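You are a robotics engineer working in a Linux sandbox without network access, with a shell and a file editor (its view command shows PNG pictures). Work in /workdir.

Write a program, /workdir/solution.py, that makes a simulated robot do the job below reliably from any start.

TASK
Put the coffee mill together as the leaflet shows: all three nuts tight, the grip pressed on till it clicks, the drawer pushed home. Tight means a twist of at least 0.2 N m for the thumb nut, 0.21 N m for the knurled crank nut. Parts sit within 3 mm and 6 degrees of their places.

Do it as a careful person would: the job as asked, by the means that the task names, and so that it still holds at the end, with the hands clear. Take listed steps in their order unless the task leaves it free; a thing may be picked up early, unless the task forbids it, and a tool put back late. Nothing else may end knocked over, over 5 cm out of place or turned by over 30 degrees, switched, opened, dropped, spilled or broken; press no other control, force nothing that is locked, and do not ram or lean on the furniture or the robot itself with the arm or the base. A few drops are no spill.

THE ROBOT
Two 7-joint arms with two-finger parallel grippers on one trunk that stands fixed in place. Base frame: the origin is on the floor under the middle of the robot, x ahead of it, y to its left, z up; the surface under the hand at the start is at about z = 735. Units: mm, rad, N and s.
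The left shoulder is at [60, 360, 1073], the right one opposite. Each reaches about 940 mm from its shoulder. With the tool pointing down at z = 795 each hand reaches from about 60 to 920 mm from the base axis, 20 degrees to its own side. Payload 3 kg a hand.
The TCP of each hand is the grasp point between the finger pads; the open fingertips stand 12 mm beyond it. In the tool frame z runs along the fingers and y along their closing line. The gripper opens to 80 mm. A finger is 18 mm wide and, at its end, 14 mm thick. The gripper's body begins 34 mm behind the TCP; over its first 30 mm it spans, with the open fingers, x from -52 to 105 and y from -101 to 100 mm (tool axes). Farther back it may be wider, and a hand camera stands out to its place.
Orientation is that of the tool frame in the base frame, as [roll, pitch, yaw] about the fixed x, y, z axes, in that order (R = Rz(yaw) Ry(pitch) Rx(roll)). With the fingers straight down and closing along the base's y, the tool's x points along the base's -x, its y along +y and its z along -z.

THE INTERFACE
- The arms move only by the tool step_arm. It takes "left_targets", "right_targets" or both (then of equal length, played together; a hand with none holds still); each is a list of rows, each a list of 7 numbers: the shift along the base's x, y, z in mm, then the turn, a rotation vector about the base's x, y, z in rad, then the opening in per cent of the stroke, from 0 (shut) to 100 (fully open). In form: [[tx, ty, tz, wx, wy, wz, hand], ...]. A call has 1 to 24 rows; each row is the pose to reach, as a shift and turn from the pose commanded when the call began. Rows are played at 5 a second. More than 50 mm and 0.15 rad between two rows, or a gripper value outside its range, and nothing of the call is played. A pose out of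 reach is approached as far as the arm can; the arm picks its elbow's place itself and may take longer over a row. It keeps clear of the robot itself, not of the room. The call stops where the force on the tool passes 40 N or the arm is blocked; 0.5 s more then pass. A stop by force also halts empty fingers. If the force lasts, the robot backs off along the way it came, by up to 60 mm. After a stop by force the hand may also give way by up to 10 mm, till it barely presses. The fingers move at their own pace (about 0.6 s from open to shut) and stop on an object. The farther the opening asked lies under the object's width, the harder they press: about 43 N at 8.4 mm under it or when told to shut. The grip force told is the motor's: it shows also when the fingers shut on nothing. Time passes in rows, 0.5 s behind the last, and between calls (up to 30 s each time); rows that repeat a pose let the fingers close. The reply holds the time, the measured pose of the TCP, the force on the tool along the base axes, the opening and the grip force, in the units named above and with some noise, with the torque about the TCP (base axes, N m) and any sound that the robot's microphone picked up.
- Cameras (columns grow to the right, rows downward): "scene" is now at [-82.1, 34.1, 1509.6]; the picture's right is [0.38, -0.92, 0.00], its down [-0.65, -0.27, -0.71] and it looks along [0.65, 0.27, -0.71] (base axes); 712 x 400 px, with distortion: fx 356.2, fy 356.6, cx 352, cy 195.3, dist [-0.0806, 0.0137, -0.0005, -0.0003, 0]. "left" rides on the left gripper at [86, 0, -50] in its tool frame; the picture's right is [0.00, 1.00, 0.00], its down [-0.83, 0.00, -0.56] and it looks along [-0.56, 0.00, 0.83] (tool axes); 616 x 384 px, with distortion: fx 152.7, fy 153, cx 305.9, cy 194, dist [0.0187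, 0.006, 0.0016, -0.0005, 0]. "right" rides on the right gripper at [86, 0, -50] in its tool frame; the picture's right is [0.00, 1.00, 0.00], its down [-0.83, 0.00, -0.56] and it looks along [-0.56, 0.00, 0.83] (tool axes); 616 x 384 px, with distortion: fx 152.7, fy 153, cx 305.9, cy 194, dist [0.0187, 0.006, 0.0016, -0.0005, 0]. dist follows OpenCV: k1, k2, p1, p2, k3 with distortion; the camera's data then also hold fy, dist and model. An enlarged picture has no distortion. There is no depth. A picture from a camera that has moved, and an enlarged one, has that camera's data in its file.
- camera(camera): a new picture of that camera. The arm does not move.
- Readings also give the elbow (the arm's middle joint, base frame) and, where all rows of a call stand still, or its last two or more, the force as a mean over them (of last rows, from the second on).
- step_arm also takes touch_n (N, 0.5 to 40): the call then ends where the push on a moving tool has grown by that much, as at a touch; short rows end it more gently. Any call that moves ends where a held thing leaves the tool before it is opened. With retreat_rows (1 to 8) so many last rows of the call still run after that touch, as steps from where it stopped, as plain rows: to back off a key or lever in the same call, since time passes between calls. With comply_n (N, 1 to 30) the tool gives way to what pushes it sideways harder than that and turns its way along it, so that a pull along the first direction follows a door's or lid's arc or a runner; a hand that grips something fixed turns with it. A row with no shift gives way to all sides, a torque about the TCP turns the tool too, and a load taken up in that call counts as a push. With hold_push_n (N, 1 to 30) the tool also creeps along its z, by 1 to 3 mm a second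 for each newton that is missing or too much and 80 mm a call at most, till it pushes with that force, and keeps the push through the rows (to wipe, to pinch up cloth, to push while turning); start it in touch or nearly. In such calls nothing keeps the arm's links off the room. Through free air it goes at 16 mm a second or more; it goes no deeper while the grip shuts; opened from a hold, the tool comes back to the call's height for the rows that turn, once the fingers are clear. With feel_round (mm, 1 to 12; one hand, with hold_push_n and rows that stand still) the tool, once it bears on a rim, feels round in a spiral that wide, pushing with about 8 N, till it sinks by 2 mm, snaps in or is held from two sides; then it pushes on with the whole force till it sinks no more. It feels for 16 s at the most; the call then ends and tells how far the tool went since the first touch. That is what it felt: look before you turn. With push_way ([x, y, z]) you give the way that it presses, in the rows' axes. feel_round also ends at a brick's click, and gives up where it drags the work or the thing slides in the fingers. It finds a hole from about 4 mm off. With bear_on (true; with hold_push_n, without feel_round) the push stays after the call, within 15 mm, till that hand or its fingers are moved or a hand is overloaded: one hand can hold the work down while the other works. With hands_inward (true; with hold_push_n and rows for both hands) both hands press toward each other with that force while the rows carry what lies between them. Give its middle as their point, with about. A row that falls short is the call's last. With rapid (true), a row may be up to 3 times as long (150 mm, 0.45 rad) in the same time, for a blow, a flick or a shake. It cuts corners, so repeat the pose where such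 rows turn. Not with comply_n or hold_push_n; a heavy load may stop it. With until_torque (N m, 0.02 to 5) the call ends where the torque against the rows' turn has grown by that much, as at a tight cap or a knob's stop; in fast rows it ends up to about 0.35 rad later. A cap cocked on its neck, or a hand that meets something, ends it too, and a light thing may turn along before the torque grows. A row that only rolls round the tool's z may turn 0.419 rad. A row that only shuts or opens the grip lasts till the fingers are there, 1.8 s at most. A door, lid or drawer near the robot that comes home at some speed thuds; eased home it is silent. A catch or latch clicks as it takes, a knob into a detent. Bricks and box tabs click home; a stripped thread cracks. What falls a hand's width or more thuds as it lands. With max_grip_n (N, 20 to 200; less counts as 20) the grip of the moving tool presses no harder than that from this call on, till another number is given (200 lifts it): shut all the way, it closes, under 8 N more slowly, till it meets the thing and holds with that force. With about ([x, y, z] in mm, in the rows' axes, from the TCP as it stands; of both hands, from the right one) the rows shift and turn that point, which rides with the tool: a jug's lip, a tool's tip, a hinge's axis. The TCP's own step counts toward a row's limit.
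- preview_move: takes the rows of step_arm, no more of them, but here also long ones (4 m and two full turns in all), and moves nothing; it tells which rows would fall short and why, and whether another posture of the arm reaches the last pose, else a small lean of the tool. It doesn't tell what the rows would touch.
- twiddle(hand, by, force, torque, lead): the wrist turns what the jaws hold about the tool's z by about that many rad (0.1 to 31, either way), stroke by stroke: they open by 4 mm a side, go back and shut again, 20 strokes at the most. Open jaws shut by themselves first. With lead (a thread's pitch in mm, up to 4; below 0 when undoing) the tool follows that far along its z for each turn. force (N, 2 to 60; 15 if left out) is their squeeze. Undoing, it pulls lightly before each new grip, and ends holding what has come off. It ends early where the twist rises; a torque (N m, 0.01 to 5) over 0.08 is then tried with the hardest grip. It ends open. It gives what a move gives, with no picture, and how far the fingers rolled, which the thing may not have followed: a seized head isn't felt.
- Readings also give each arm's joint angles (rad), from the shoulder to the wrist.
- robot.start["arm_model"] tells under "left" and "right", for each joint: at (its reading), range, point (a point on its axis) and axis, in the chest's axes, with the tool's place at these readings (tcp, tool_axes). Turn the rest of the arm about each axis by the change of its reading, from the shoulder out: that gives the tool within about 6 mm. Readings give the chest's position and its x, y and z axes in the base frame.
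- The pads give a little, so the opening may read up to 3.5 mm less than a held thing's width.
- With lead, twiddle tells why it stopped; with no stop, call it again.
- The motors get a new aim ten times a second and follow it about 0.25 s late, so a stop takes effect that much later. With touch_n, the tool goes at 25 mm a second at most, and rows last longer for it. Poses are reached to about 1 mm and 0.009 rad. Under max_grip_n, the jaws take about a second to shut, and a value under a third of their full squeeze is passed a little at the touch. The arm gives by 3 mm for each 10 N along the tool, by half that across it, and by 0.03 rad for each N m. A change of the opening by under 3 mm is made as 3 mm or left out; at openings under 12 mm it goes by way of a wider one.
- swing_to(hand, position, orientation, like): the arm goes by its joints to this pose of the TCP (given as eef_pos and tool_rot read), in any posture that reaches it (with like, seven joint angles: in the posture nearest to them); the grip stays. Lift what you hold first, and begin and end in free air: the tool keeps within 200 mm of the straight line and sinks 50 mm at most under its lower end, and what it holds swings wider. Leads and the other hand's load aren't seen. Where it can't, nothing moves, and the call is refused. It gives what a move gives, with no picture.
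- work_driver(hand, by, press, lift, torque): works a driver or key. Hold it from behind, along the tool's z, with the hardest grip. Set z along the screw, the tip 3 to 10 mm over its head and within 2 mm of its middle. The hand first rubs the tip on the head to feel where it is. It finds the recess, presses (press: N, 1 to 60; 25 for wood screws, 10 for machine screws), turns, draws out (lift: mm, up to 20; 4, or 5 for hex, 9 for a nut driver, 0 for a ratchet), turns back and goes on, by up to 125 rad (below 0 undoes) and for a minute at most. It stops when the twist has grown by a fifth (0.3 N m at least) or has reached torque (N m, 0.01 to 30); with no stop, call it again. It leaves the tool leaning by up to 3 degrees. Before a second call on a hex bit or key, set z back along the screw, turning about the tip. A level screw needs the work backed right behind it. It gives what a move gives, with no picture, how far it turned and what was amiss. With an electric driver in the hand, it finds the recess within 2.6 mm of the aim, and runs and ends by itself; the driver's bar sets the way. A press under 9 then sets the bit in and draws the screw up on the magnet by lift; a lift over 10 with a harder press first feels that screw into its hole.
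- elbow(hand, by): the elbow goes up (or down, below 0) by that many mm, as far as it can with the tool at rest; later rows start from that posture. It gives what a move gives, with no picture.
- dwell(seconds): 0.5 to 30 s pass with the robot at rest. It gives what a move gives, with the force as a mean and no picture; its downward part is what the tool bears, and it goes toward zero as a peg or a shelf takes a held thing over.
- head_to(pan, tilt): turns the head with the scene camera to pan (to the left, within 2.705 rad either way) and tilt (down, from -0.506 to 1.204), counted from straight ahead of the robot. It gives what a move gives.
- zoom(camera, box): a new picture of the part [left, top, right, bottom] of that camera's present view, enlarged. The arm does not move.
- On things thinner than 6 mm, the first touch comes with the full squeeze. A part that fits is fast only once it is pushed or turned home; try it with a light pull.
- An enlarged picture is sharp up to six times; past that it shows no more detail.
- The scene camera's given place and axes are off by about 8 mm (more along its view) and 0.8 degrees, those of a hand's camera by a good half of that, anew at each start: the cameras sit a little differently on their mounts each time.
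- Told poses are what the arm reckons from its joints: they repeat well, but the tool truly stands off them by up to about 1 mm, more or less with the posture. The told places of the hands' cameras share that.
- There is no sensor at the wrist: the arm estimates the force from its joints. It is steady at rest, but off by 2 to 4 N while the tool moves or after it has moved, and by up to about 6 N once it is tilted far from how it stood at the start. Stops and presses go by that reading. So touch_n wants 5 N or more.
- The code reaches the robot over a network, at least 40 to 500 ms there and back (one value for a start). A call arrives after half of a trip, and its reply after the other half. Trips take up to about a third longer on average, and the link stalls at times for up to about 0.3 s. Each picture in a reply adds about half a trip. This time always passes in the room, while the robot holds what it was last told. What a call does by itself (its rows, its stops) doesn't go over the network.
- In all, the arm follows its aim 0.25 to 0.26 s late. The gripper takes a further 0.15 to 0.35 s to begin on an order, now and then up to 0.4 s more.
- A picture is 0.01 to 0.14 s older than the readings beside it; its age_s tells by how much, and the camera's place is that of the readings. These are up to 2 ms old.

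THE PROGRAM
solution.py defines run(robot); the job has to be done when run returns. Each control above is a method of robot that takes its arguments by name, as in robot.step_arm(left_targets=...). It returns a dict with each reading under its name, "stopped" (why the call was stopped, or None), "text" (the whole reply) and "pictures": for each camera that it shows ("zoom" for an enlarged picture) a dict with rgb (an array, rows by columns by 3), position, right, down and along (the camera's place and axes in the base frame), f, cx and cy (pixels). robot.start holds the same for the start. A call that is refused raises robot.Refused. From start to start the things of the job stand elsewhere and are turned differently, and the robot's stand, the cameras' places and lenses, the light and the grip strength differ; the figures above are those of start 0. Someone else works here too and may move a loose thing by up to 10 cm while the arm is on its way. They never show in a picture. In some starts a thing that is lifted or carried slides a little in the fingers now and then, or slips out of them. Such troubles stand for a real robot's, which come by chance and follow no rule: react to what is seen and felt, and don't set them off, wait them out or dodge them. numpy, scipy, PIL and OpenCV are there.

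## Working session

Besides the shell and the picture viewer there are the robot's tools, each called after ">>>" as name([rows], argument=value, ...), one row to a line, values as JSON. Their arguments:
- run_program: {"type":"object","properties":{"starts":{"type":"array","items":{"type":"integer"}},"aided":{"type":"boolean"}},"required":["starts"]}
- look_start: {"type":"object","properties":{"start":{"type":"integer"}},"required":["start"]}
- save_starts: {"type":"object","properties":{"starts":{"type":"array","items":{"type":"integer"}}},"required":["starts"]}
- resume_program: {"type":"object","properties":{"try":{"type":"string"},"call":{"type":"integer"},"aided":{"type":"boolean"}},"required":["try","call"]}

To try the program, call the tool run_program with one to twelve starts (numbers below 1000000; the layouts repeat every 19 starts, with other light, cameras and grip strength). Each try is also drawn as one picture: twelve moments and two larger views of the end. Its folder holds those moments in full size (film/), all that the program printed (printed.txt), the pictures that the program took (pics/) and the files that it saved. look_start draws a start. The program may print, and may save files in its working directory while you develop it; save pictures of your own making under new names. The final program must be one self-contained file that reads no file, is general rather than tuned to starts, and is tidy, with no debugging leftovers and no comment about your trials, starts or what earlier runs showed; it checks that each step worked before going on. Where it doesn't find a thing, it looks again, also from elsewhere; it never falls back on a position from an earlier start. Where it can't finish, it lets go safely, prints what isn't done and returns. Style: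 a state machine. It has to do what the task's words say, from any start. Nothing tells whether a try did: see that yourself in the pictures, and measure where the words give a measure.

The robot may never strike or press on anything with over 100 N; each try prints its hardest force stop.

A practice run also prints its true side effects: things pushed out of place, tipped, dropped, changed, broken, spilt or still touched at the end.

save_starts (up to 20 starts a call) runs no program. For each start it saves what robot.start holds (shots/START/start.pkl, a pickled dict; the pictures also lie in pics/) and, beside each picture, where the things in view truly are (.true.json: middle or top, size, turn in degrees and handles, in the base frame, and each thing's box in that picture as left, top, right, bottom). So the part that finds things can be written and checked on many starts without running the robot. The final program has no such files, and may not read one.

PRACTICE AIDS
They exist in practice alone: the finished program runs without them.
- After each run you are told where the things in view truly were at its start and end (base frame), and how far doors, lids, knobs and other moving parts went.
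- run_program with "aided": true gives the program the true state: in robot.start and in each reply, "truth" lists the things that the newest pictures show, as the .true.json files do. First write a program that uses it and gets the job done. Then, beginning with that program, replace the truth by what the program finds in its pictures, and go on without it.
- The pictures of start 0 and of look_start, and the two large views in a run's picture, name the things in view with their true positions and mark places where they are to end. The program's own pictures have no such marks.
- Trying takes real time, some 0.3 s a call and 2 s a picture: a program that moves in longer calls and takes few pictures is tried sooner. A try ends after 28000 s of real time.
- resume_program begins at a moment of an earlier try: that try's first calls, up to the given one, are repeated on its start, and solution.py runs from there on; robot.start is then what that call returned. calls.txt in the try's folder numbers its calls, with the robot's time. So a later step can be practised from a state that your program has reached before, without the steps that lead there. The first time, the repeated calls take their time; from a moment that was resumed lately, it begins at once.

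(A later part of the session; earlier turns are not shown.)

```bash
cd /workdir && cat src/g_job.py
```

```text
# ---------------------------------------------------------------- planning, looking and handling

IN_HAND = np.array([3, 0.3, 3, 0.02, 0.1, 0.02])
FIXED = (0.15, 0.15, 0.15, 0.002, 0.002, 0.002)
ON_SEAT = (0.7, 0.7, 3, 0.03, 0.03, 0.05)
THREAD_PITCH, STROKE = 1.0, 0.6
THUMB_TWIST, SNUG_TWIST, CRANK_TWIST = 0.32, 0.25, 0.5


class Lost(Trouble):
    """A thing is not where it was thought to be."""

    def __init__(self, thing, how="is not where it was"):
        super().__init__(f"the {thing.kind} {how}")
        self.thing = thing


class Plan(NamedTuple):
    cost: float
    arm: Arm = None
    grasp: Grasp = None
    goal: np.ndarray = None     # the seat, in the frame of what the part sits on, or a place on the table
    direct: bool = True


def best_of(plans):
    return min([Plan(np.inf), *plans], key=lambda plan: plan.cost)


class Skills:
    def __init__(self, robot):
        self.robot, self.reading = robot, robot.start
        self.arms = [Arm(self, "left"), Arm(self, "right")]
        self.things = {}
        self.table = self.top = None

    def call(self, name, **arguments):
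        try:
            reply = getattr(self.robot, name)(**arguments)
        except self.robot.Refused as refusal:
            raise Trouble(f"the robot refused: {refusal}")
        if "left_eef_pos" in reply:
            self.reading = reply
        return reply

    def cloud(self, *without):
        return np.vstack([apply(thing.T, thing.shape.skin) for thing in self.things.values()
                          if thing not in without and thing.held is None])

    def other(self, arm):
        return self.arms[arm is self.arms[0]]

    def base(self, part):
        return self.things[STEPS[part.name][0]]

    def travel(self, arm, goal):
        """Takes a hand to a pose, coming down slowly; the other arm gets out of the way first."""
        other = self.other(arm)
        if other.off(other.rest) > 30 and "helper" not in self.things:
            other.move(*route(other, other.rest, self.cloud(), self.table), other.rest)
        arm.move(*route(arm, goal, self.cloud(), self.table))
        if arm.T[2, 3] > goal[2, 3] + 1:
            arm.move(goal, pace=12)

    # ------------------------------------------------------------ planning

    def make_plan(self, part):
        """The best way to fit a part, or else to set it down where it can be taken up better."""
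        cloud, how, known = self.cloud(part), part.handling, {}

        def cost(arm, T, grasp, wider=15, least=3.0, rises=(0, 45, 100)):
            T, opening = T @ grasp.T, grasp.width + wider
            key = (arm.side, opening, (np.round(T, 2) + 0.0).tobytes())
            if key not in known:
                known[key] = trouble_at(arm, T, opening, cloud, self.table, least, rises) + tilt_of(T @ DOWN)
            return known[key]

        def arrival(arm, grasp, seat):
            T = self.base(part).T @ seat
            if part.kind == "drawer":
                return (cost(arm, T @ flat(y=-DRAWER_CLEAR), grasp)
                        + cost(arm, T @ flat(y=-DRAWER_HELD), grasp, rises=(0, 45)))
            return cost(arm, raised(T, max(how.deep, 0) + 3), grasp, 8, 0.2)

        def finish(T):
            return best_of(plan._replace(cost=plan.cost + cost(plan.arm, T, plan.grasp)) for plan in endings)

        seats = [STEPS[part.name][1] @ flat(yaw=turn) for turn in how.turns]
        endings = [best_of(Plan(arrival(arm, grasp, seat), arm, grasp, seat) for seat in seats)
                   for arm in self.arms for grasp in how.grasps]
        endings = [plan for plan in endings if plan.arm]
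        best = finish(part.T)
        if best.cost < 9 or not endings or part.kind == "spindle":
            return best
        takes = [Plan(cost(arm, part.T, grasp) + 3 * (grasp.width < 10), arm, grasp)
                 for arm in self.arms for grasp in how.grasps + how.carries]
        takes = sorted((plan for plan in takes if np.isfinite(plan.cost)), key=lambda plan: plan.cost)[:6]
        relay = Plan(np.inf)
        for spot, yaw in product(self.free_spots(part, cloud), ROUND[::2]):
            T = flat(*spot, self.table, yaw) @ flat(*-part.shape.ends.mean(0)[:2])
            then = finish(T).cost
            if then < min(relay.cost, best.cost - 3):
                relay = best_of([relay] + [Plan(take.cost + cost(take.arm, T, take.grasp) + then, take.arm, take.grasp, T, False)
                                           for take in takes])
        return relay if relay.arm else best

    def free_spots(self, part, cloud, count=5):
        """Roomy places on the table that lie handy for both arms."""
        (x0, y0), (x1, y1) = self.top.min(0), self.top.max(0)
        spots = np.stack(np.meshgrid(np.arange(x0, x1, 15), np.arange(y0, y1, 15)), -1).reshape(-1, 2)
        radius = np.linalg.norm(np.ptp(part.shape.ends[:, :2], axis=0)) / 2
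        room = cKDTree(cloud[:, :2]).query(spots)[0] - radius
        tall = cKDTree(cloud[cloud[:, 2] > self.table + 40, :2]).query(spots)[0]
        edge = inside_by(self.top, spots) - radius
        far = np.max([np.linalg.norm(spots - arm.shoulder[:2], axis=1) for arm in self.arms], 0)
        score = np.minimum(room, 50) + np.minimum(tall, 130) / 2 + np.minimum(edge, 70) - np.maximum(far, 690) / 3
        score[(room < 15) | (edge < 15)] = -np.inf
        while count and np.isfinite(score.max()):
            spot, count = spots[score.argmax()], count - 1
            score[np.linalg.norm(spots - spot, axis=1) < 80] = -np.inf
            yield spot

    def mill_shift(self, helper):
        """The shortest free slide over the table that brings the crank's end within the helping hand's reach."""
        case, mounted = self.things["case"], [thing for thing in self.things.values() if thing.on_mill]
        loose, foot = self.cloud(*mounted), Box(*case.shape.ends.T)
        for far, aside in product(range(0, 160, 10), (0, -0.3, 0.3, -0.6, 0.6, -0.9, 0.9)):
            way = -rot((0, 0, helper.bearing(case.T) + aside))[:2, 0]
            T = flat(*far * way) @ case.T
            if self.crank_stop(helper, T @ STEPS["spindle"][1] @ STEPS["crank"][1]).cost < 3 and (far == 0 or (
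                    inside_by(self.top, apply(T, corners_of(foot))).min() > 10
                    and min(foot.distance(apply(inv(flat(*s * way) @ case.T), loose)).min() for s in range(10, far + 1, 10)) > 12)):
                return far * way
        return np.zeros(2)

    def pushing_pose(self, arm, home):
        """The pose, in the drawer's frame, in which the shut fingertips best push on its knob."""
        cloud, found = self.cloud(self.things["drawer"]), []
        for yaw, lean in product(ROUND[abs(np.sin(ROUND)) > 0.6], (0.3, 0.45, 0.6, 0.75, 0.9)):
            T = pose(turn=rot((lean, 0, 0))) @ hold(yaw=yaw)
            tips = apply(T, corners_of(Box(8.5, 12, (0, 11.5))))
            T = pose(KNOB - tips[tips[:, 1] > tips[:, 1].max() - 1].mean(0)) @ T
            found.append(Plan(2 * abs(np.cos(yaw)) + trouble_at(arm, home @ T, 0, cloud, self.table, 3, (0,))
                              + trouble_at(arm, home @ flat(y=-DRAWER_HELD - 20) @ T, 0, cloud, self.table, 3), arm, goal=T))
        if best_of(found).arm is None:
            raise Trouble("the hand has no room in front of the drawer")
        return best_of(found).goal

    # ------------------------------------------------------------ close looks

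    def view(self, arm, point, radius, *subjects):
        """A close picture round a point, with all that may hide the subjects."""
        view = arm.picture(point, radius)
        if arm.load:
            arm.load.T = arm.T @ arm.load.held
        view.blinds += [(thing.shape, thing.T) for thing in self.things.values()
                        if thing not in subjects and np.linalg.norm(thing.T[:2, 3] - point[:2]) < 220]
        return view

    def portrait(self, arm, thing, T):
        ends = thing.shape.ends
        radius = np.linalg.norm(ends[1] - ends[0]) * 0.36 + (32 if thing.kind == "knurled" else 8)
        return self.view(arm, apply(T, ends.mean(0)), radius, thing)

    def locate(self, arm, thing, earlier=()):
        """Measures where a loose thing stands; earlier views of it make that finer."""
        view = self.portrait(arm, thing, thing.T)
        start = search(thing.shape, thing.T, [view], XY, 4 if earlier else 12, 1)
        T, share = best_fit(thing.shape, start, [view], ON_TABLE)
        if share < 0.45:
            raise Lost(thing)
        if earlier and np.linalg.norm((T - thing.T)[:3, 3]) < 1.5:
            T, share = refine(thing.shape, T, [*earlier, view], ON_TABLE, reaches=(4, 3, 2.5))
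        thing.T = T
        return view

    def check_load(self, arm):
        """Measures how the load now lies in the fingers."""
        part = arm.load
        if not arm.holds():
            raise Lost(part, "has left the fingers")
        T = arm.T @ part.held
        view = self.portrait(arm, part, T)
        pivot = arm.T @ pose((0, 0, 5))
        pinched = part.kind == "hopper"
        spread = (3, 0.6, 3, 0.1, 0.1, 0.1) if pinched else IN_HAND
        _, unmoved = refine(part.shape, T, [view], FIXED, pivot, reaches=(2.5, 2.5))
        found, share = refine(part.shape, T, [view], spread, pivot)
        if max(share, unmoved) < 0.85 * part.share:
            others = (-0.1, 0, 0.1) if pinched else (0,)
            turns = [about(pivot, (a, b, c)) for a in others for b in np.arange(-6, 7) * 0.06 for c in others]
            starts = search(part.shape, T, [view], arm.T[:3, [0, 2]].T, 8, 1, turns)[:3]
            found, share = best_fit(part.shape, [found] + starts, [view], spread, pivot)
        if max(share, unmoved) < 0.5 * part.share:
            raise Trouble(f"the {part.kind} lies awry in the fingers")
        if share > unmoved + 0.06:
            part.held = inv(arm.T) @ found
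        part.T = arm.T @ part.held

    def sight_mill(self, arm, point):
        """Measures where the mill now stands, from a picture that holds its middle and a point."""
        case, mounted = self.things["case"], [thing for thing in self.things.values() if thing.on_mill and thing.kind != "crank"]
        shape = Solid(*[Placed(thing.shape, inv(case.T) @ thing.T) for thing in mounted])
        middle = apply(case.T, (0, 0, DECK))
        view = self.view(arm, (point + middle) / 2, 55 + np.linalg.norm(point - middle) / 3, *mounted)
        spread = (2, 2, 0.25, 0.001, 0.001, 0.03)
        T, share = refine(shape, case.T, [view], spread)
        if share < 0.68:
            starts = search(shape, case.T, [view], XY, 15, 1.5, [about(case.T, (0, 0, a * 0.04)) for a in range(-4, 5)])
            T, share = best_fit(shape, [T] + starts[:2], [view], spread)
        if share < 0.5:
            raise Lost(case)
        self.shift_mill(T)

    def shift_mill(self, T):
        change = T @ inv(self.things["case"].T)
        for thing in self.things.values():
            if thing.on_mill:
                thing.T = change @ thing.T

    def sight_seat(self, arm, part):
        """Measures where a part's seat now is."""
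        base = self.base(part)
        point = (base.T @ STEPS[part.name][1])[:3, 3] + (0, 0, 12)
        self.sight_mill(arm, point)
        if base.kind == "crank":
            view = self.view(arm, point, 45, base)
            starts = search(base.shape, base.T, [view], XY, 0.5, 1, [about(base.T, (0, 0, a * 0.02)) for a in range(-15, 16)])
            T, share = best_fit(base.shape, starts[:2], [view], (0.3, 0.3, 0.3, 0.005, 0.005, 0.03))
            if share < 0.4:
                raise Trouble("the crank is not to be seen")
            base.T = T

    def inspect(self, arm, part, seat):
        """Measures how far out of its seat a part that was let go stands."""
        self.sight_seat(arm, part)
        seat = self.base(part).T @ seat
        way = -seat[:3, 1] if part.kind == "drawer" else seat[:3, 2]
        out = max((part.T - seat)[:3, 3] @ way, 0)
        start = pose(way * out / 2) @ seat @ flat(yaw=yaw_of(inv(seat) @ part.T))
        view = self.portrait(arm, part, start)
        spread = (0.7, 3, 0.7, 0.01, 0.01, 0.02) if part.kind == "drawer" else ON_SEAT
        droops = [about(start, (0, a, 0)) for a in np.arange(0, 0.17 if part.kind == "crank" else 0.01, 0.02)]
        starts = search(part.shape, start, [view], (way, 0 * way), out / 2 + 4, 1, droops)
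        T, share = best_fit(part.shape, starts[:2], [view], spread)
        note(f"inspect {part.name} {share:.2f}", inv(seat) @ T)
        if share < 0.42:
            raise Lost(part, "is not in its seat")
        part.T = T
        return (T - seat)[:3, 3] @ way

    # ------------------------------------------------------------ handling

    def pick(self, arm, part, grasp):
        grasp, width = grasp
        arm.opening = width + 15
        clear = part.shape.ends[1, 2] + 18 - grasp[2, 3]
        self.travel(arm, raised(part.T @ grasp, clear + 60))
        high = self.locate(arm, part)
        arm.move(raised(part.T @ grasp, clear), pace=15)
        self.locate(arm, part, [high])
        if arm.go(part.T @ grasp, pace=5, touch_n=9):
            raise Lost(part, "is not free to be taken")
        arm.jaws(0)
        if abs(arm.width - width) > 2.5:
            raise Lost(part, "is not between the fingers")
        part.held, part.width, part.share, arm.load = inv(arm.T) @ part.T, arm.width, 0.85, part
        if part.kind != "hopper":
            T, share = refine(part.shape, part.T, [self.portrait(arm, part, part.T)], (1, 1, 0.15, 0.01, 0.01, 0.05))
            part.held, part.share = inv(arm.T) @ T, max(share, 0.6)
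        arm.move(raised(arm.T, 30), pace=10)
        self.check_load(arm)

    def release(self, arm, wider=9):
        part = arm.load
        part.T = arm.T @ part.held
        part.held = arm.load = None
        arm.jaws(arm.width + wider)

    def set_down(self, arm, T):
        part = arm.load
        self.travel(arm, raised(T @ inv(part.held), 25))
        self.check_load(arm)
        arm.move(raised(T @ inv(part.held), 10), pace=8)
        arm.go(raised(T @ inv(part.held), -1.5), pace=2, touch_n=6)
        self.release(arm, 14)
        part.T = flat(*part.T[:2, 3], self.table, yaw_of(part.T))
        arm.move(raised(arm.T, 60), pace=15)

    def lower(self, arm, seat):
        """Lowers the load onto its seat; where it catches, it is lifted and tried again along a fine spiral."""
        part = arm.load
        base, how, rise = self.base(part), part.handling, part.handling.rise

        def left():
            return (inv(base.T @ seat) @ arm.T @ part.held)[2, 3]

        self.travel(arm, raised(base.T @ seat @ inv(part.held), rise + 1))
        for pecks in (12, 25, 45):
            self.check_load(arm)
            self.sight_seat(arm, part)
            aim = centre = base.T @ seat @ inv(part.held)
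            arm.move(raised(aim, rise), pace=8)
            peck, caught = 0, np.inf
            while peck < pecks:
                arm.go(raised(aim, how.deep), pace=1.6, touch_n=9 if peck % 2 else 6)
                note(f"down {peck}", inv(base.T @ seat) @ arm.T @ part.held)
                if left() < how.drop:
                    break
                if left() < caught - 0.8:
                    peck, caught, centre = 0, left(), aim
                peck += 1
                aim = flat(*0.32 * peck ** 0.5 * rot((0, 0, 2.4 * peck))[0, :2]) @ centre
                arm.go(raised(aim, left() + 2.5))
            self.check_load(arm)
            note("seen", inv(base.T @ seat) @ arm.T @ part.held)
            if left() < how.drop and tilt_of(part.T) < 0.08:
                return
            rise = min(how.rise, left() + 8)
            arm.move(raised(arm.T, rise - left()), pace=5)
        raise Trouble(f"the {part.kind} does not go onto its seat")

    def slide_in(self, arm, seat):
        """Sets the drawer's back end into the case's opening and slides it part of the way in."""
        part, case = arm.load, self.things["case"]

        def out(far, high=1.0):
            return case.T @ seat @ flat(0, -far, high) @ inv(part.held)

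        self.travel(arm, out(DRAWER_CLEAR, 4))
        for _ in range(4):
            self.check_load(arm)
            self.sight_seat(arm, part)
            arm.move(out(97, 2.5), out(95), pace=8)
            arm.go(out(DRAWER_HELD), pace=3, touch_n=6)
            note("slid", inv(case.T @ seat) @ arm.T @ part.held)
            self.check_load(arm)
            self.sight_seat(arm, part)
            note("seen", inv(case.T @ seat) @ arm.T @ part.held)
            if (inv(case.T @ seat) @ part.T)[1, 3] > -DRAWER_HELD - 10:
                return
            arm.move(out(100), pace=5)
        raise Trouble("the drawer does not go into the case")

    def tighten(self, arm, nut, seat, turn):
        """Runs a nut down its thread by calls of `turn`, till it sits and the twist has risen."""
        (grasp, width), tight = nut.handling.grasps[0], False
        for _ in range(7):
            self.travel(arm, raised(self.base(nut).T @ seat @ grasp, 32))
            left = self.inspect(arm, nut, seat)
            if tight and left < 2:
                return
            arm.opening, goal = width + 12, self.base(nut).T @ seat
            if arm.go(flat(*nut.T[:2, 3] - goal[:2, 3], max(left - 2, 0)) @ goal @ grasp, pace=5, touch_n=9):
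                raise Trouble("the hand does not get round the nut")
            tight = turn(arm)
            arm.go(raised(arm.T, 25), pace=12)
        raise Trouble(f"the {nut.kind} nut does not come tight")

    def twiddle(self, arm):
        """Turns a thumb nut by up to three turns; tells whether it came tight."""
        stop = self.call("twiddle", hand=arm.side, by=19.0, force=35, torque=THUMB_TWIST, lead=THREAD_PITCH)["stopped"]
        arm.opening = arm.width
        arm.unwind()
        return "twist" in (stop or "") or "too hard" in (stop or "")

    def ratchet(self, arm):
        """Turns the crank nut in strokes so short that the hand stays clear of the helping one."""
        middle, wide = arm.T, arm.opening

        def stroke(twist, swing):
            arm.go(middle @ flat(yaw=-STROKE), swing=0.4)
            arm.jaws(0)
            stop = arm.go(middle @ flat(z=0.4, yaw=STROKE), swing=swing, until_torque=twist)
            note(f"stroke {twist} {stop and stop[:60]} {arm.read('wrist_torque')} {arm.force} {arm.width}", inv(middle) @ arm.T)
            arm.jaws(wide)
            return "torque" in (stop or "")

        tight = any(stroke(SNUG_TWIST, 0.25) for _ in range(16))
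        stops = 0
        for _ in range(6 * tight):
            stops += stroke(CRANK_TWIST, 0.12)
            if stops == 2:
                break
        arm.go(middle, swing=0.4)
        return tight

    def crank_stop(self, arm, crank):
        """Where a hand's shut fingertips best stand in the way of the crank's end."""
        yaw, plans = arm.bearing(crank), []
        for aside in (0, -0.35, 0.35):
            if abs(wrap(yaw + aside + PI - yaw_of(crank))) > 0.33:
                goal = flat(*crank[:3, 3], yaw + aside) @ hold(-91, 0, 12, -aside, -0.9)
                plans.append(Plan(strain(arm, goal) + abs(aside), arm, goal=goal))
        return best_of(plans)

    def block_crank(self, arm):
        """Sets a hand as a stop for the crank, so that the spindle cannot turn along with its nut."""
        goal = self.crank_stop(arm, self.things["crank"].T).goal
        if goal is None:
            raise Trouble("the free hand does not reach the crank")
        arm.opening = 0
        self.travel(arm, goal @ flat(z=-80))
        self.things["helper"] = Thing("helper", goal)
        arm.move(goal @ flat(z=-25), pace=12)
        arm.move(goal, pace=5, touch_n=12)

    def free_crank(self, arm):
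        if self.things.pop("helper", None):
            arm.move(arm.T @ flat(z=-100), pace=12)

    def sight_crank(self, arm):
        """Measures which way the crank points, from over its hub."""
        crank = self.things["crank"]
        hub = flat(*(self.base(crank).T @ STEPS["crank"][1])[:3, 3])
        view = self.view(arm, hub[:3, 3], 95, crank)
        turns = [about(hub, (0, 0, yaw)) @ about(hub, (0, droop, 0)) for yaw in np.arange(0, 2 * PI, 0.03) for droop in (0, 0.1)]
        T, share = best_fit(crank.shape, search(crank.shape, hub, [view], XY, 1, 1, turns)[:3], [view], (1, 1, 0.5, 0.01, 0.05, 0.03))
        if share < 0.45:
            raise Trouble("the crank is not to be seen")
        crank.T = T

    def align_crank(self, arm):
        """Turns the crank by its tight nut till it lies along the bridge."""
        nut = self.things["knurled"]
        grasp, width = nut.handling.grasps[0]
        for _ in range(4):
            middle = flat(*nut.T[:3, 3], arm.bearing(nut.T) + arm.sign * TWIST_MIDDLE) @ grasp
            arm.opening = width + 12
            self.travel(arm, raised(middle, 70))
            self.sight_mill(arm, nut.T[:3, 3])
            self.sight_crank(arm)
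            turn = wrap(yaw_of(self.things["case"].T) - yaw_of(self.things["crank"].T))
            note(f"crank off {np.degrees(turn):.1f}", self.things["crank"].T)
            if abs(turn) < 0.04:
                return
            middle[:2, 3] = nut.T[:2, 3]
            arm.move(raised(middle, 30) @ flat(yaw=turn / 2), pace=12)
            if arm.go(middle @ flat(yaw=turn / 2), pace=5, touch_n=9):
                raise Trouble("the hand does not get round the nut")
            arm.jaws(0)
            arm.go(middle @ flat(yaw=-turn / 2), swing=0.08, until_torque=SNUG_TWIST)
            arm.jaws(width + 12)
            arm.go(raised(arm.T, 30), pace=12)
        raise Trouble("the crank does not come to lie along the bridge")

    def drag_mill(self, arm, shift):
        """Slides the mill over the table by its bridge."""
        case, cloud = self.things["case"], self.cloud()
        grasp = min((hold(side * 31, 0, SHOULDER + 14.5, (side < 0) * PI) for side in (-1, 1)), key=lambda T: strain(arm, case.T @ T))
        arm.opening = 34
        self.travel(arm, raised(case.T @ grasp, 45))
        self.sight_mill(arm, (case.T @ grasp)[:3, 3])
        if arm.go(case.T @ grasp, pace=5, touch_n=9):
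            raise Trouble("the hand does not get round the bridge")
        arm.jaws(0)
        start = arm.T
        arm.go(raised(start, 3), flat(*shift, 3) @ start, flat(*shift) @ start, pace=4)
        note(f"dragged {arm.force}", inv(start) @ arm.T)
        arm.jaws(34)
        self.shift_mill(flat(*(arm.T - start)[:2, 3]) @ case.T)
        arm.move(raised(arm.T, 45), pace=12)
        self.sight_mill(arm, (case.T @ grasp)[:3, 3])

    def press_on(self, arm, seat):
        """Presses the held grip down its pin, harder each time, till it clicks."""
        for push in (10, 20, 30):
            reply = self.call("step_arm", hold_push_n=push, push_way=[0, 0, -1], **{f"{arm.side}_targets": arm.rows([arm.T] * 8, arm.T)})
            note(f"pressed {push}", inv(self.base(arm.load).T @ seat) @ arm.T @ arm.load.held)
            if "click" in reply["text"]:
                return True
        return False

    def push_home(self, arm, drawer, seat):
        """Pushes on the drawer's knob with the shut fingers till the drawer is in."""
        case = self.things["case"]
        push = self.pushing_pose(arm, case.T @ seat)
        arm.opening, out = 0, np.linalg.norm((drawer.T - case.T @ seat)[:2, 3])
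        self.travel(arm, case.T @ seat @ flat(y=-out - 14) @ push)
        for force in (8, 14, 22, 30):
            arm.go(case.T @ seat @ flat(y=1.5) @ push, pace=4, touch_n=force)
            note(f"pushed {force}", inv(case.T @ seat) @ arm.T @ inv(push))
            arm.move(flat(*-14 * case.T[:2, 1]) @ arm.T, pace=8)
            if self.inspect(arm, drawer, seat) < 1.2:
                return
        raise Trouble("the drawer does not go home")
```

```bash
cd /workdir && cat src/h_states.py dev/aid.py dev/e18.py dev/common.py
```

```text
# ---------------------------------------------------------------- the state machine

class State(Enum):
    SURVEY = auto()     # look over the table and find every thing
    CHOOSE = auto()     # take the leaflet's next step and plan it
    FETCH = auto()      # pick the part up
    RELAY = auto()      # set it down where it can be taken up better
    FIT = auto()        # bring it onto its seat
    FASTEN = auto()     # tighten it, press it on or push it home
    CHECK = auto()      # see that it sits
    SLIDE = auto()      # slide the mill to where both hands reach it
    ALIGN = auto()      # turn the crank to where the leaflet shows it
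    RECOVER = auto()    # get clear after something went wrong
    SEARCH = auto()     # look for a thing that is missing
    FINISH = auto()     # let go, park the arms and tell what is not done


class Job(Skills):
    SETBACKS = 12

    def __init__(self, robot):
        super().__init__(robot)
        self.part, self.plan, self.missing = None, Plan(np.inf), []

    def run(self):
        state, setbacks = State.SURVEY, 0
        while state:
            try:
                state = getattr(self, "on_" + state.name.lower())()
            except Trouble as trouble:
                print(f"{state.name.lower()}: {trouble}")
                setbacks += 1
                if isinstance(trouble, Lost) and trouble.thing not in self.missing:
                    self.missing.append(trouble.thing)
                state = None if state is State.FINISH else State.RECOVER if setbacks < self.SETBACKS else State.FINISH
        undone = [name for name in STEPS if name not in self.things or not self.things[name].done]
        print("Not done: " + ", ".join(undone) if undone else "The mill is put together.")

    def on_choose(self):
        self.part = next((self.things[name] for name in STEPS if not self.things[name].done), None)
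        if self.part is None:
            return State.FINISH
        self.plan = self.make_plan(self.part)
        if self.plan.arm is None:
            raise Lost(self.part, "is out of reach")
        return State.FETCH

    def on_fetch(self):
        self.pick(self.plan.arm, self.part, self.plan.grasp)
        return State.FIT if self.plan.direct else State.RELAY

    def on_relay(self):
        self.set_down(self.plan.arm, self.plan.goal)
        return State.CHOOSE

    def on_fit(self):
        arm, kind = self.plan.arm, self.part.kind
        (self.slide_in if kind == "drawer" else self.lower)(arm, self.plan.goal)
        if kind == "grip" and not self.press_on(arm, self.plan.goal):
            print("NO CLICK")
        self.release(arm, 20 if kind == "drawer" else 9)
        arm.move(raised(arm.T, max(45 if kind == "drawer" else 30, (self.table + 185 - arm.T[2, 3]) * (kind in ("ring", "spindle")))), pace=12)
        return State.FASTEN if kind in ("thumb", "knurled", "drawer") else State.CHECK

    def on_fasten(self):
        if self.part.kind == "drawer":
            self.push_home(self.plan.arm, self.part, self.plan.goal)
            return State.CHECK
        arm, nut = self.plan.arm, self.part
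        base, seat = self.base(nut), STEPS[nut.name][1]
        if nut.kind == "thumb":
            self.tighten(arm, nut, self.plan.goal @ flat(yaw=yaw_of(self.plan.grasp.T @ DOWN)), self.twiddle)
        else:
            helper = self.other(arm)
            self.block_crank(helper)
            self.tighten(arm, nut, seat @ flat(yaw=helper.bearing(base.T) + PI - yaw_of(base.T)), self.ratchet)
            self.free_crank(helper)
        return State.CHECK

    def on_slide(self):
        shift = self.mill_shift(self.other(self.plan.arm))
        if shift.any():
            self.drag_mill(self.plan.arm, shift)
            return State.SLIDE
        return State.CHOOSE

    def on_align(self):
        self.align_crank(self.plan.arm)
        return State.CHOOSE

    def on_check(self):
        part, seat = self.part, self.plan.goal
        out, lean = (4, 0.18) if part.kind == "crank" else (2.2, 0.09)
        if self.inspect(self.plan.arm, part, seat) > out or tilt_of(part.T) > lean:
            raise Trouble(f"the {part.kind} does not sit")
        seat = self.base(part).T @ seat
        turn = yaw_of(inv(seat) @ part.T)
        if part.kind == "spindle":
            seat = self.base(part).T @ STEPS["spindle"][1]
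        part.T = seat @ flat(yaw=turn)
        part.on_mill = part.done = True
        return dict(thumb2=State.SLIDE, knurled=State.ALIGN, grip=State.ALIGN).get(part.name, State.CHOOSE)

    def on_recover(self):
        arm = self.plan.arm
        if arm:
            part = arm.load
            if part and not arm.holds():
                part.T = flat(*(arm.T @ part.held)[:2, 3], self.table)
                part.held = arm.load = None
                self.missing += [part] * (part not in self.missing)
            if not arm.load:
                arm.jaws(max(arm.opening, arm.width + 10))
            arm.go(raised(arm.T, max(0, self.table + 230 - arm.T[2, 3])), pace=12)
            self.free_crank(self.other(arm))
        if self.missing:
            return State.SEARCH
        if arm and arm.load:
            return State.FIT if self.plan.direct else State.RELAY
        return State.CHOOSE

    def on_finish(self):
        for arm in self.arms:
            arm.move(*route(arm, arm.rest, self.cloud(), self.table), arm.rest)
        return None


def run(robot):
    Job(robot).run()
SKIP={}
def trace(name):
    f=getattr(Job,name)
    def g(s):
        if name!='on_choose': print('>>>',name,s.part and s.part.name,'t',s.reading['t'],'w',s.plan.arm and s.plan.arm.width)
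        r=f(s)
        if name=='on_choose' and s.part: p=s.plan; print('>>> PLAN',s.part.name,f'{p.cost:.1f}',p.arm.side,p.direct,desc(p.grasp.T@DOWN))
        if name=='on_check' and D.truth: print('   TRUE',true(s.part.kind),'case',true('case'),'crank',true('crank'))
        return r
    setattr(Job,name,g)
def on_survey(j):
    n=which(j.robot); k=setup(j.robot,n); D.job=j
    j.table,j.things,j.top,j.scene_lens=k.table,k.things,k.top,k.scene_lens
    for a in j.arms: print('cal',a.calibrate())
    for name in SKIP.get(n,SKIP.get('all',())): j.things[name].done=True
    return State.CHOOSE
def on_search(j):
    for th in j.missing:
        j.call('camera',camera='scene'); j.call('camera',camera=j.plan.arm.side)
        ts=[t for t in D.truth if t['name']==NAMES[th.kind] and (th.kind!='thumb' or t['centre'][2]<800)]
        print('   SEARCH',th.name,ts)
        t=min(ts,key=lambda t:np.linalg.norm(np.array(t['centre'][:2])-th.T[:2,3]))
        T=flat(*t['centre'][:2],j.table+14*(th.kind=='spindle'),np.radians(t['yaw']))@flat(-39.7*(th.kind=='crank'),-31.3*(th.kind=='drawer'))
        if th.kind=='case': j.shift_mill(T)
        elif t['tilt']>10 or t['foot_top_z'][0]>745: return State.FINISH
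        else: th.T=T
    j.missing=[]
    return State.RECOVER
Job.on_survey=on_survey; Job.on_search=on_search; Job.SETBACKS=4
for n in dir(Job):
    if n.startswith('on_'): trace(n)
def state(j,a,tag):
    j.call('zoom',camera=a.side,box=[100,60,516,320]); n=true('knurled')[0]; sp=true('spindle')[0]
    print('   ST',tag,'nut',n,'rel',(n[1]-sp[1])%360,'case',true('case'),'crank',true('crank'))
_jaws=Arm.jaws
def jaws(a,o,**k):
    _jaws(a,o,**k)
    if 'helper' in a.job.things and o>30: state(a.job,a,'')
Arm.jaws=jaws
_rat=Job.ratchet
def ratchet(j,a):
    scene(j,a.T[:3,3],170,'stop'); return _rat(j,a)
Job.ratchet=ratchet


import pickle, os, time
np.set_printoptions(precision=2,suppress=True,linewidth=200)
_print=print
def print(*a,**k):
    with open('log.txt','a') as f: _print(*a,file=f)
    if str(a[0]).startswith(('Not done','The mill')): _print(*a)
def desc(T):
    return f'{T[:3,3].round(2)} yaw {np.degrees(yaw_of(T)):.2f} tilt {np.degrees(rotvec((flat(yaw=-yaw_of(T))@T)[:3,:3])[:2]).round(2)}'
NAMES=dict(case='coffee mill case',ring='ring burr',spindle='burr spindle',hopper='brass mill hopper',bridge='bearing bridge',crank='mill crank',drawer='wooden mill drawer',thumb='thumb nut',knurled='knurled crank nut',grip='crank grip',block='spindle block')
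class D: n=0; job=None; truth=None; pics=True; fits=[]
def overlay(view,items,name,s=1.0):
    im=cv2.resize(view.rgb[...,::-1],None,fx=s,fy=s,interpolation=cv2.INTER_CUBIC)
    for shape,T in items:
        E=view.outline(shape,T,7/view.scale(T[:3,3]))
        for u in view.project(apply(T,E[:,:3])): cv2.circle(im,(int((u[0]+.5)*s*8-4),int((u[1]+.5)*s*8-4)),6,(255,0,255),-1,cv2.LINE_AA,3)
    cv2.imwrite(f'o{D.n:03d}_{name}.jpg',im,[1,92])
_refine=refine
def refine(shape,T,views,spread,pivot=None,**k):
    T2,q=_refine(shape,T,views,spread,pivot,**k)
    kind=next((k for k,s in SHAPES.items() if s is shape),'x')
    print(f'   [{D.n}] fit {kind} {desc(T2)} share {q:.2f} | moved {desc(inv(T)@T2)}')
    if D.pics: overlay(views[-1],[(shape,T2)],kind)
    v=views[-1]; pickle.dump((kind,v.rgb,v.f,v.centre,v.T,T2,D.job.reading),open(f'f{D.n:03d}_{kind}.pkl','wb'))
    return T2,q
_call=Skills.call
def call(s,name,**k):
    D.n+=1; D.job=s
    r=_call(s,name,**k)
    if r.get('truth'): D.truth=r['truth']
    if name not in('zoom','camera'):
        extra=[l for l in r['text'].split('\n') if not l.startswith(('t:','left_','right_','chest','head ','left joints','right joints','stops so far'))]
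        if extra or r['stopped']: print("   !",D.n,name,str(extra or r["stopped"]).replace("the force on the tool changed by as much as was asked; the commanded pose now lies on the row's line, as far along as the tool got","TOUCH")[:260])
    return r
Skills.call=call
def show(a,tag=''):
    print(f'[{D.n}]',tag,'t',a.job.reading['t'],desc(a.T@DOWN),'F',a.force,'M',a.read('wrist_torque'),'w',a.width,a.read('grip_force'))
def true(kind): return [(t['centre'],t['yaw'],t['tilt']) for t in D.truth if t['name']==NAMES[kind]]
def from_truth(things):
    out={}
    for kind,name in NAMES.items():
        for i,t in enumerate([t for t in things if t['name']==name]):
            T=flat(*t['centre'][:2],t['foot_top_z'][0]-.5+8*(kind=='spindle'),np.radians(t['yaw']))@flat(-39.7*(kind=='crank'),-31.3*(kind=='drawer'))
            nm=kind+(str(i+1) if kind=='thumb' else ''); out[nm]=Thing(nm,T)
    out['block']=Thing('block',raised(out['spindle'].T,-14))
    return out
def all_truth(n):
    import json
    best={}
    for c in('scene','left','right'):
        ts=json.load(open(f'/workdir/shots/{n%19}/pics/000_{c}.true.json'))['things']
        for t in ts: best[(t['name'],tuple(t['centre']))]=t
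    return list(best.values())
def scene(j,P,rad,name):
    v=j.scene_lens; P=np.array(P,float); uv=v.project(P); h=max(30,rad*v.scale(P))
    uv=np.clip(uv,[h*1.78+1,h+1],[711-h*1.78,399-h])
    r=j.call('zoom',camera='scene',box=[float(x) for x in(uv[0]-h*1.78,uv[1]-h,uv[0]+h*1.78,uv[1]+h)])
    cv2.imwrite(f'o{D.n:03d}_{name}.jpg',r['pictures']['zoom']['rgb'][...,::-1])
def checkpoint(j,tag):
    r=j.robot; j.robot=None
    rd=j.reading; j.reading={k:v for k,v in rd.items() if k!='pictures'}
    st=dict(j.__dict__); arms=[{k:v for k,v in a.__dict__.items() if k not in('job','lens')} for a in j.arms]
    things={k:{a:b for a,b in t.__dict__.items() if a not in('shape','handling')} for k,t in j.things.items()}
    names={id(t):k for k,t in j.things.items()}
    for a in arms: a['load']=names.get(id(a['load']))
    rest={k:v for k,v in st.items() if k not in('arms','things','robot','reading','scene_lens')}
    rest={k:(('arm',v.side) if isinstance(v,Arm) else ('thing',names[id(v)]) if isinstance(v,Thing) else v) for k,v in rest.items()}
    pickle.dump((D.n,arms,things,rest),open(f'ck{D.n:03d}.pkl','wb')); j.robot=r; j.reading=rd
    print(f'=== checkpoint {D.n} {tag}')
def restore(robot,path,start):
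    st=pickle.load(open(f'/workdir/shots/{start}/start.pkl','rb'))
    now=dict(robot.start); robot.start.update({k:st[k] for k in('pictures','arm_model')})
    j=Job(robot); j.scene_lens=View(st['pictures']['scene']); D.job=j
    D.n,arms,things,rest=pickle.load(open('/workdir/runs/'+path,'rb'))
    for k,d in things.items(): j.things[k]=Thing(k,d['T']); j.things[k].__dict__.update(d)
    for a,d in zip(j.arms,arms): a.__dict__.update(d); a.load=j.things.get(d['load'])
    for k,v in rest.items():
        if isinstance(v,tuple) and len(v)==2 and isinstance(v[0],str) and v[0] in('arm','thing'): v=j.things[v[1]] if v[0]=='thing' else j.arms[v[1]=='right']
        setattr(j,k,v)
    return j
def say(r): print('   TEXT',[l for l in r['text'].split('\n') if not l.startswith(('t:','left_','right_','chest','head ','left joints','right joints','stops so far'))],{k:v for k,v in r.items() if not k.startswith(('left_','right_','chest','head','text','truth','pictures'))})

def note(tag,T): print(f'   [{D.n}] {tag}',desc(T))
def setup(robot,n):
    j=Job(robot); D.job=j; j.table=734.5; j.things=from_truth(all_truth(n)); j.scene_lens=View(robot.start['pictures']['scene'])
    found,top=pickle.load(open(f'/workdir/dev/found{n%19}.pkl','rb')); j.top=top
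    if n%19!=10: j.things['leaflet']=Thing('leaflet',found['leaflet0'])
    for t in j.things.values(): t.T[2,3]+=734.5-j.things['drawer'].T[2,3]
    return j
def which(robot):
    c=[t for t in robot.start['truth'] if t['name']==NAMES['case']][0]['centre']
    return min(range(19),key=lambda n:np.linalg.norm(from_truth(all_truth(n))['case'].T[:2,3]-c[:2]))
def resumed(robot,n,done=(),cal=True):
    st=pickle.load(open(f'/workdir/shots/{n}/start.pkl','rb')); robot.start.update(st)
    j=setup(robot,n); j.call('dwell',seconds=.5); seen=[]
    for c in('scene','left','right'): j.call('camera',camera=c); seen+=[t for t in D.truth if t not in seen]
    D.truth=seen
    for name in ('case',)+tuple(STEPS):
        th=j.things[name]; t=true(th.kind)
        if name in done:
            th.T=j.base(th).T@STEPS[name][1]; th.done=th.on_mill=True
            if name in('spindle','crank'): th.T=flat(*th.T[:3,3],np.radians(t[0][1]))
        elif t and th.kind!='thumb': th.T=flat(*t[0][0][:2],j.table+14*(name=='spindle'),np.radians(t[0][1]))@flat(-39.7*(name=='crank'),-31.3*(name=='drawer'))
    for a in j.arms:
        a.opening=a.width
        if cal and a.width>20: print('cal',a.calibrate())
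    return j
```

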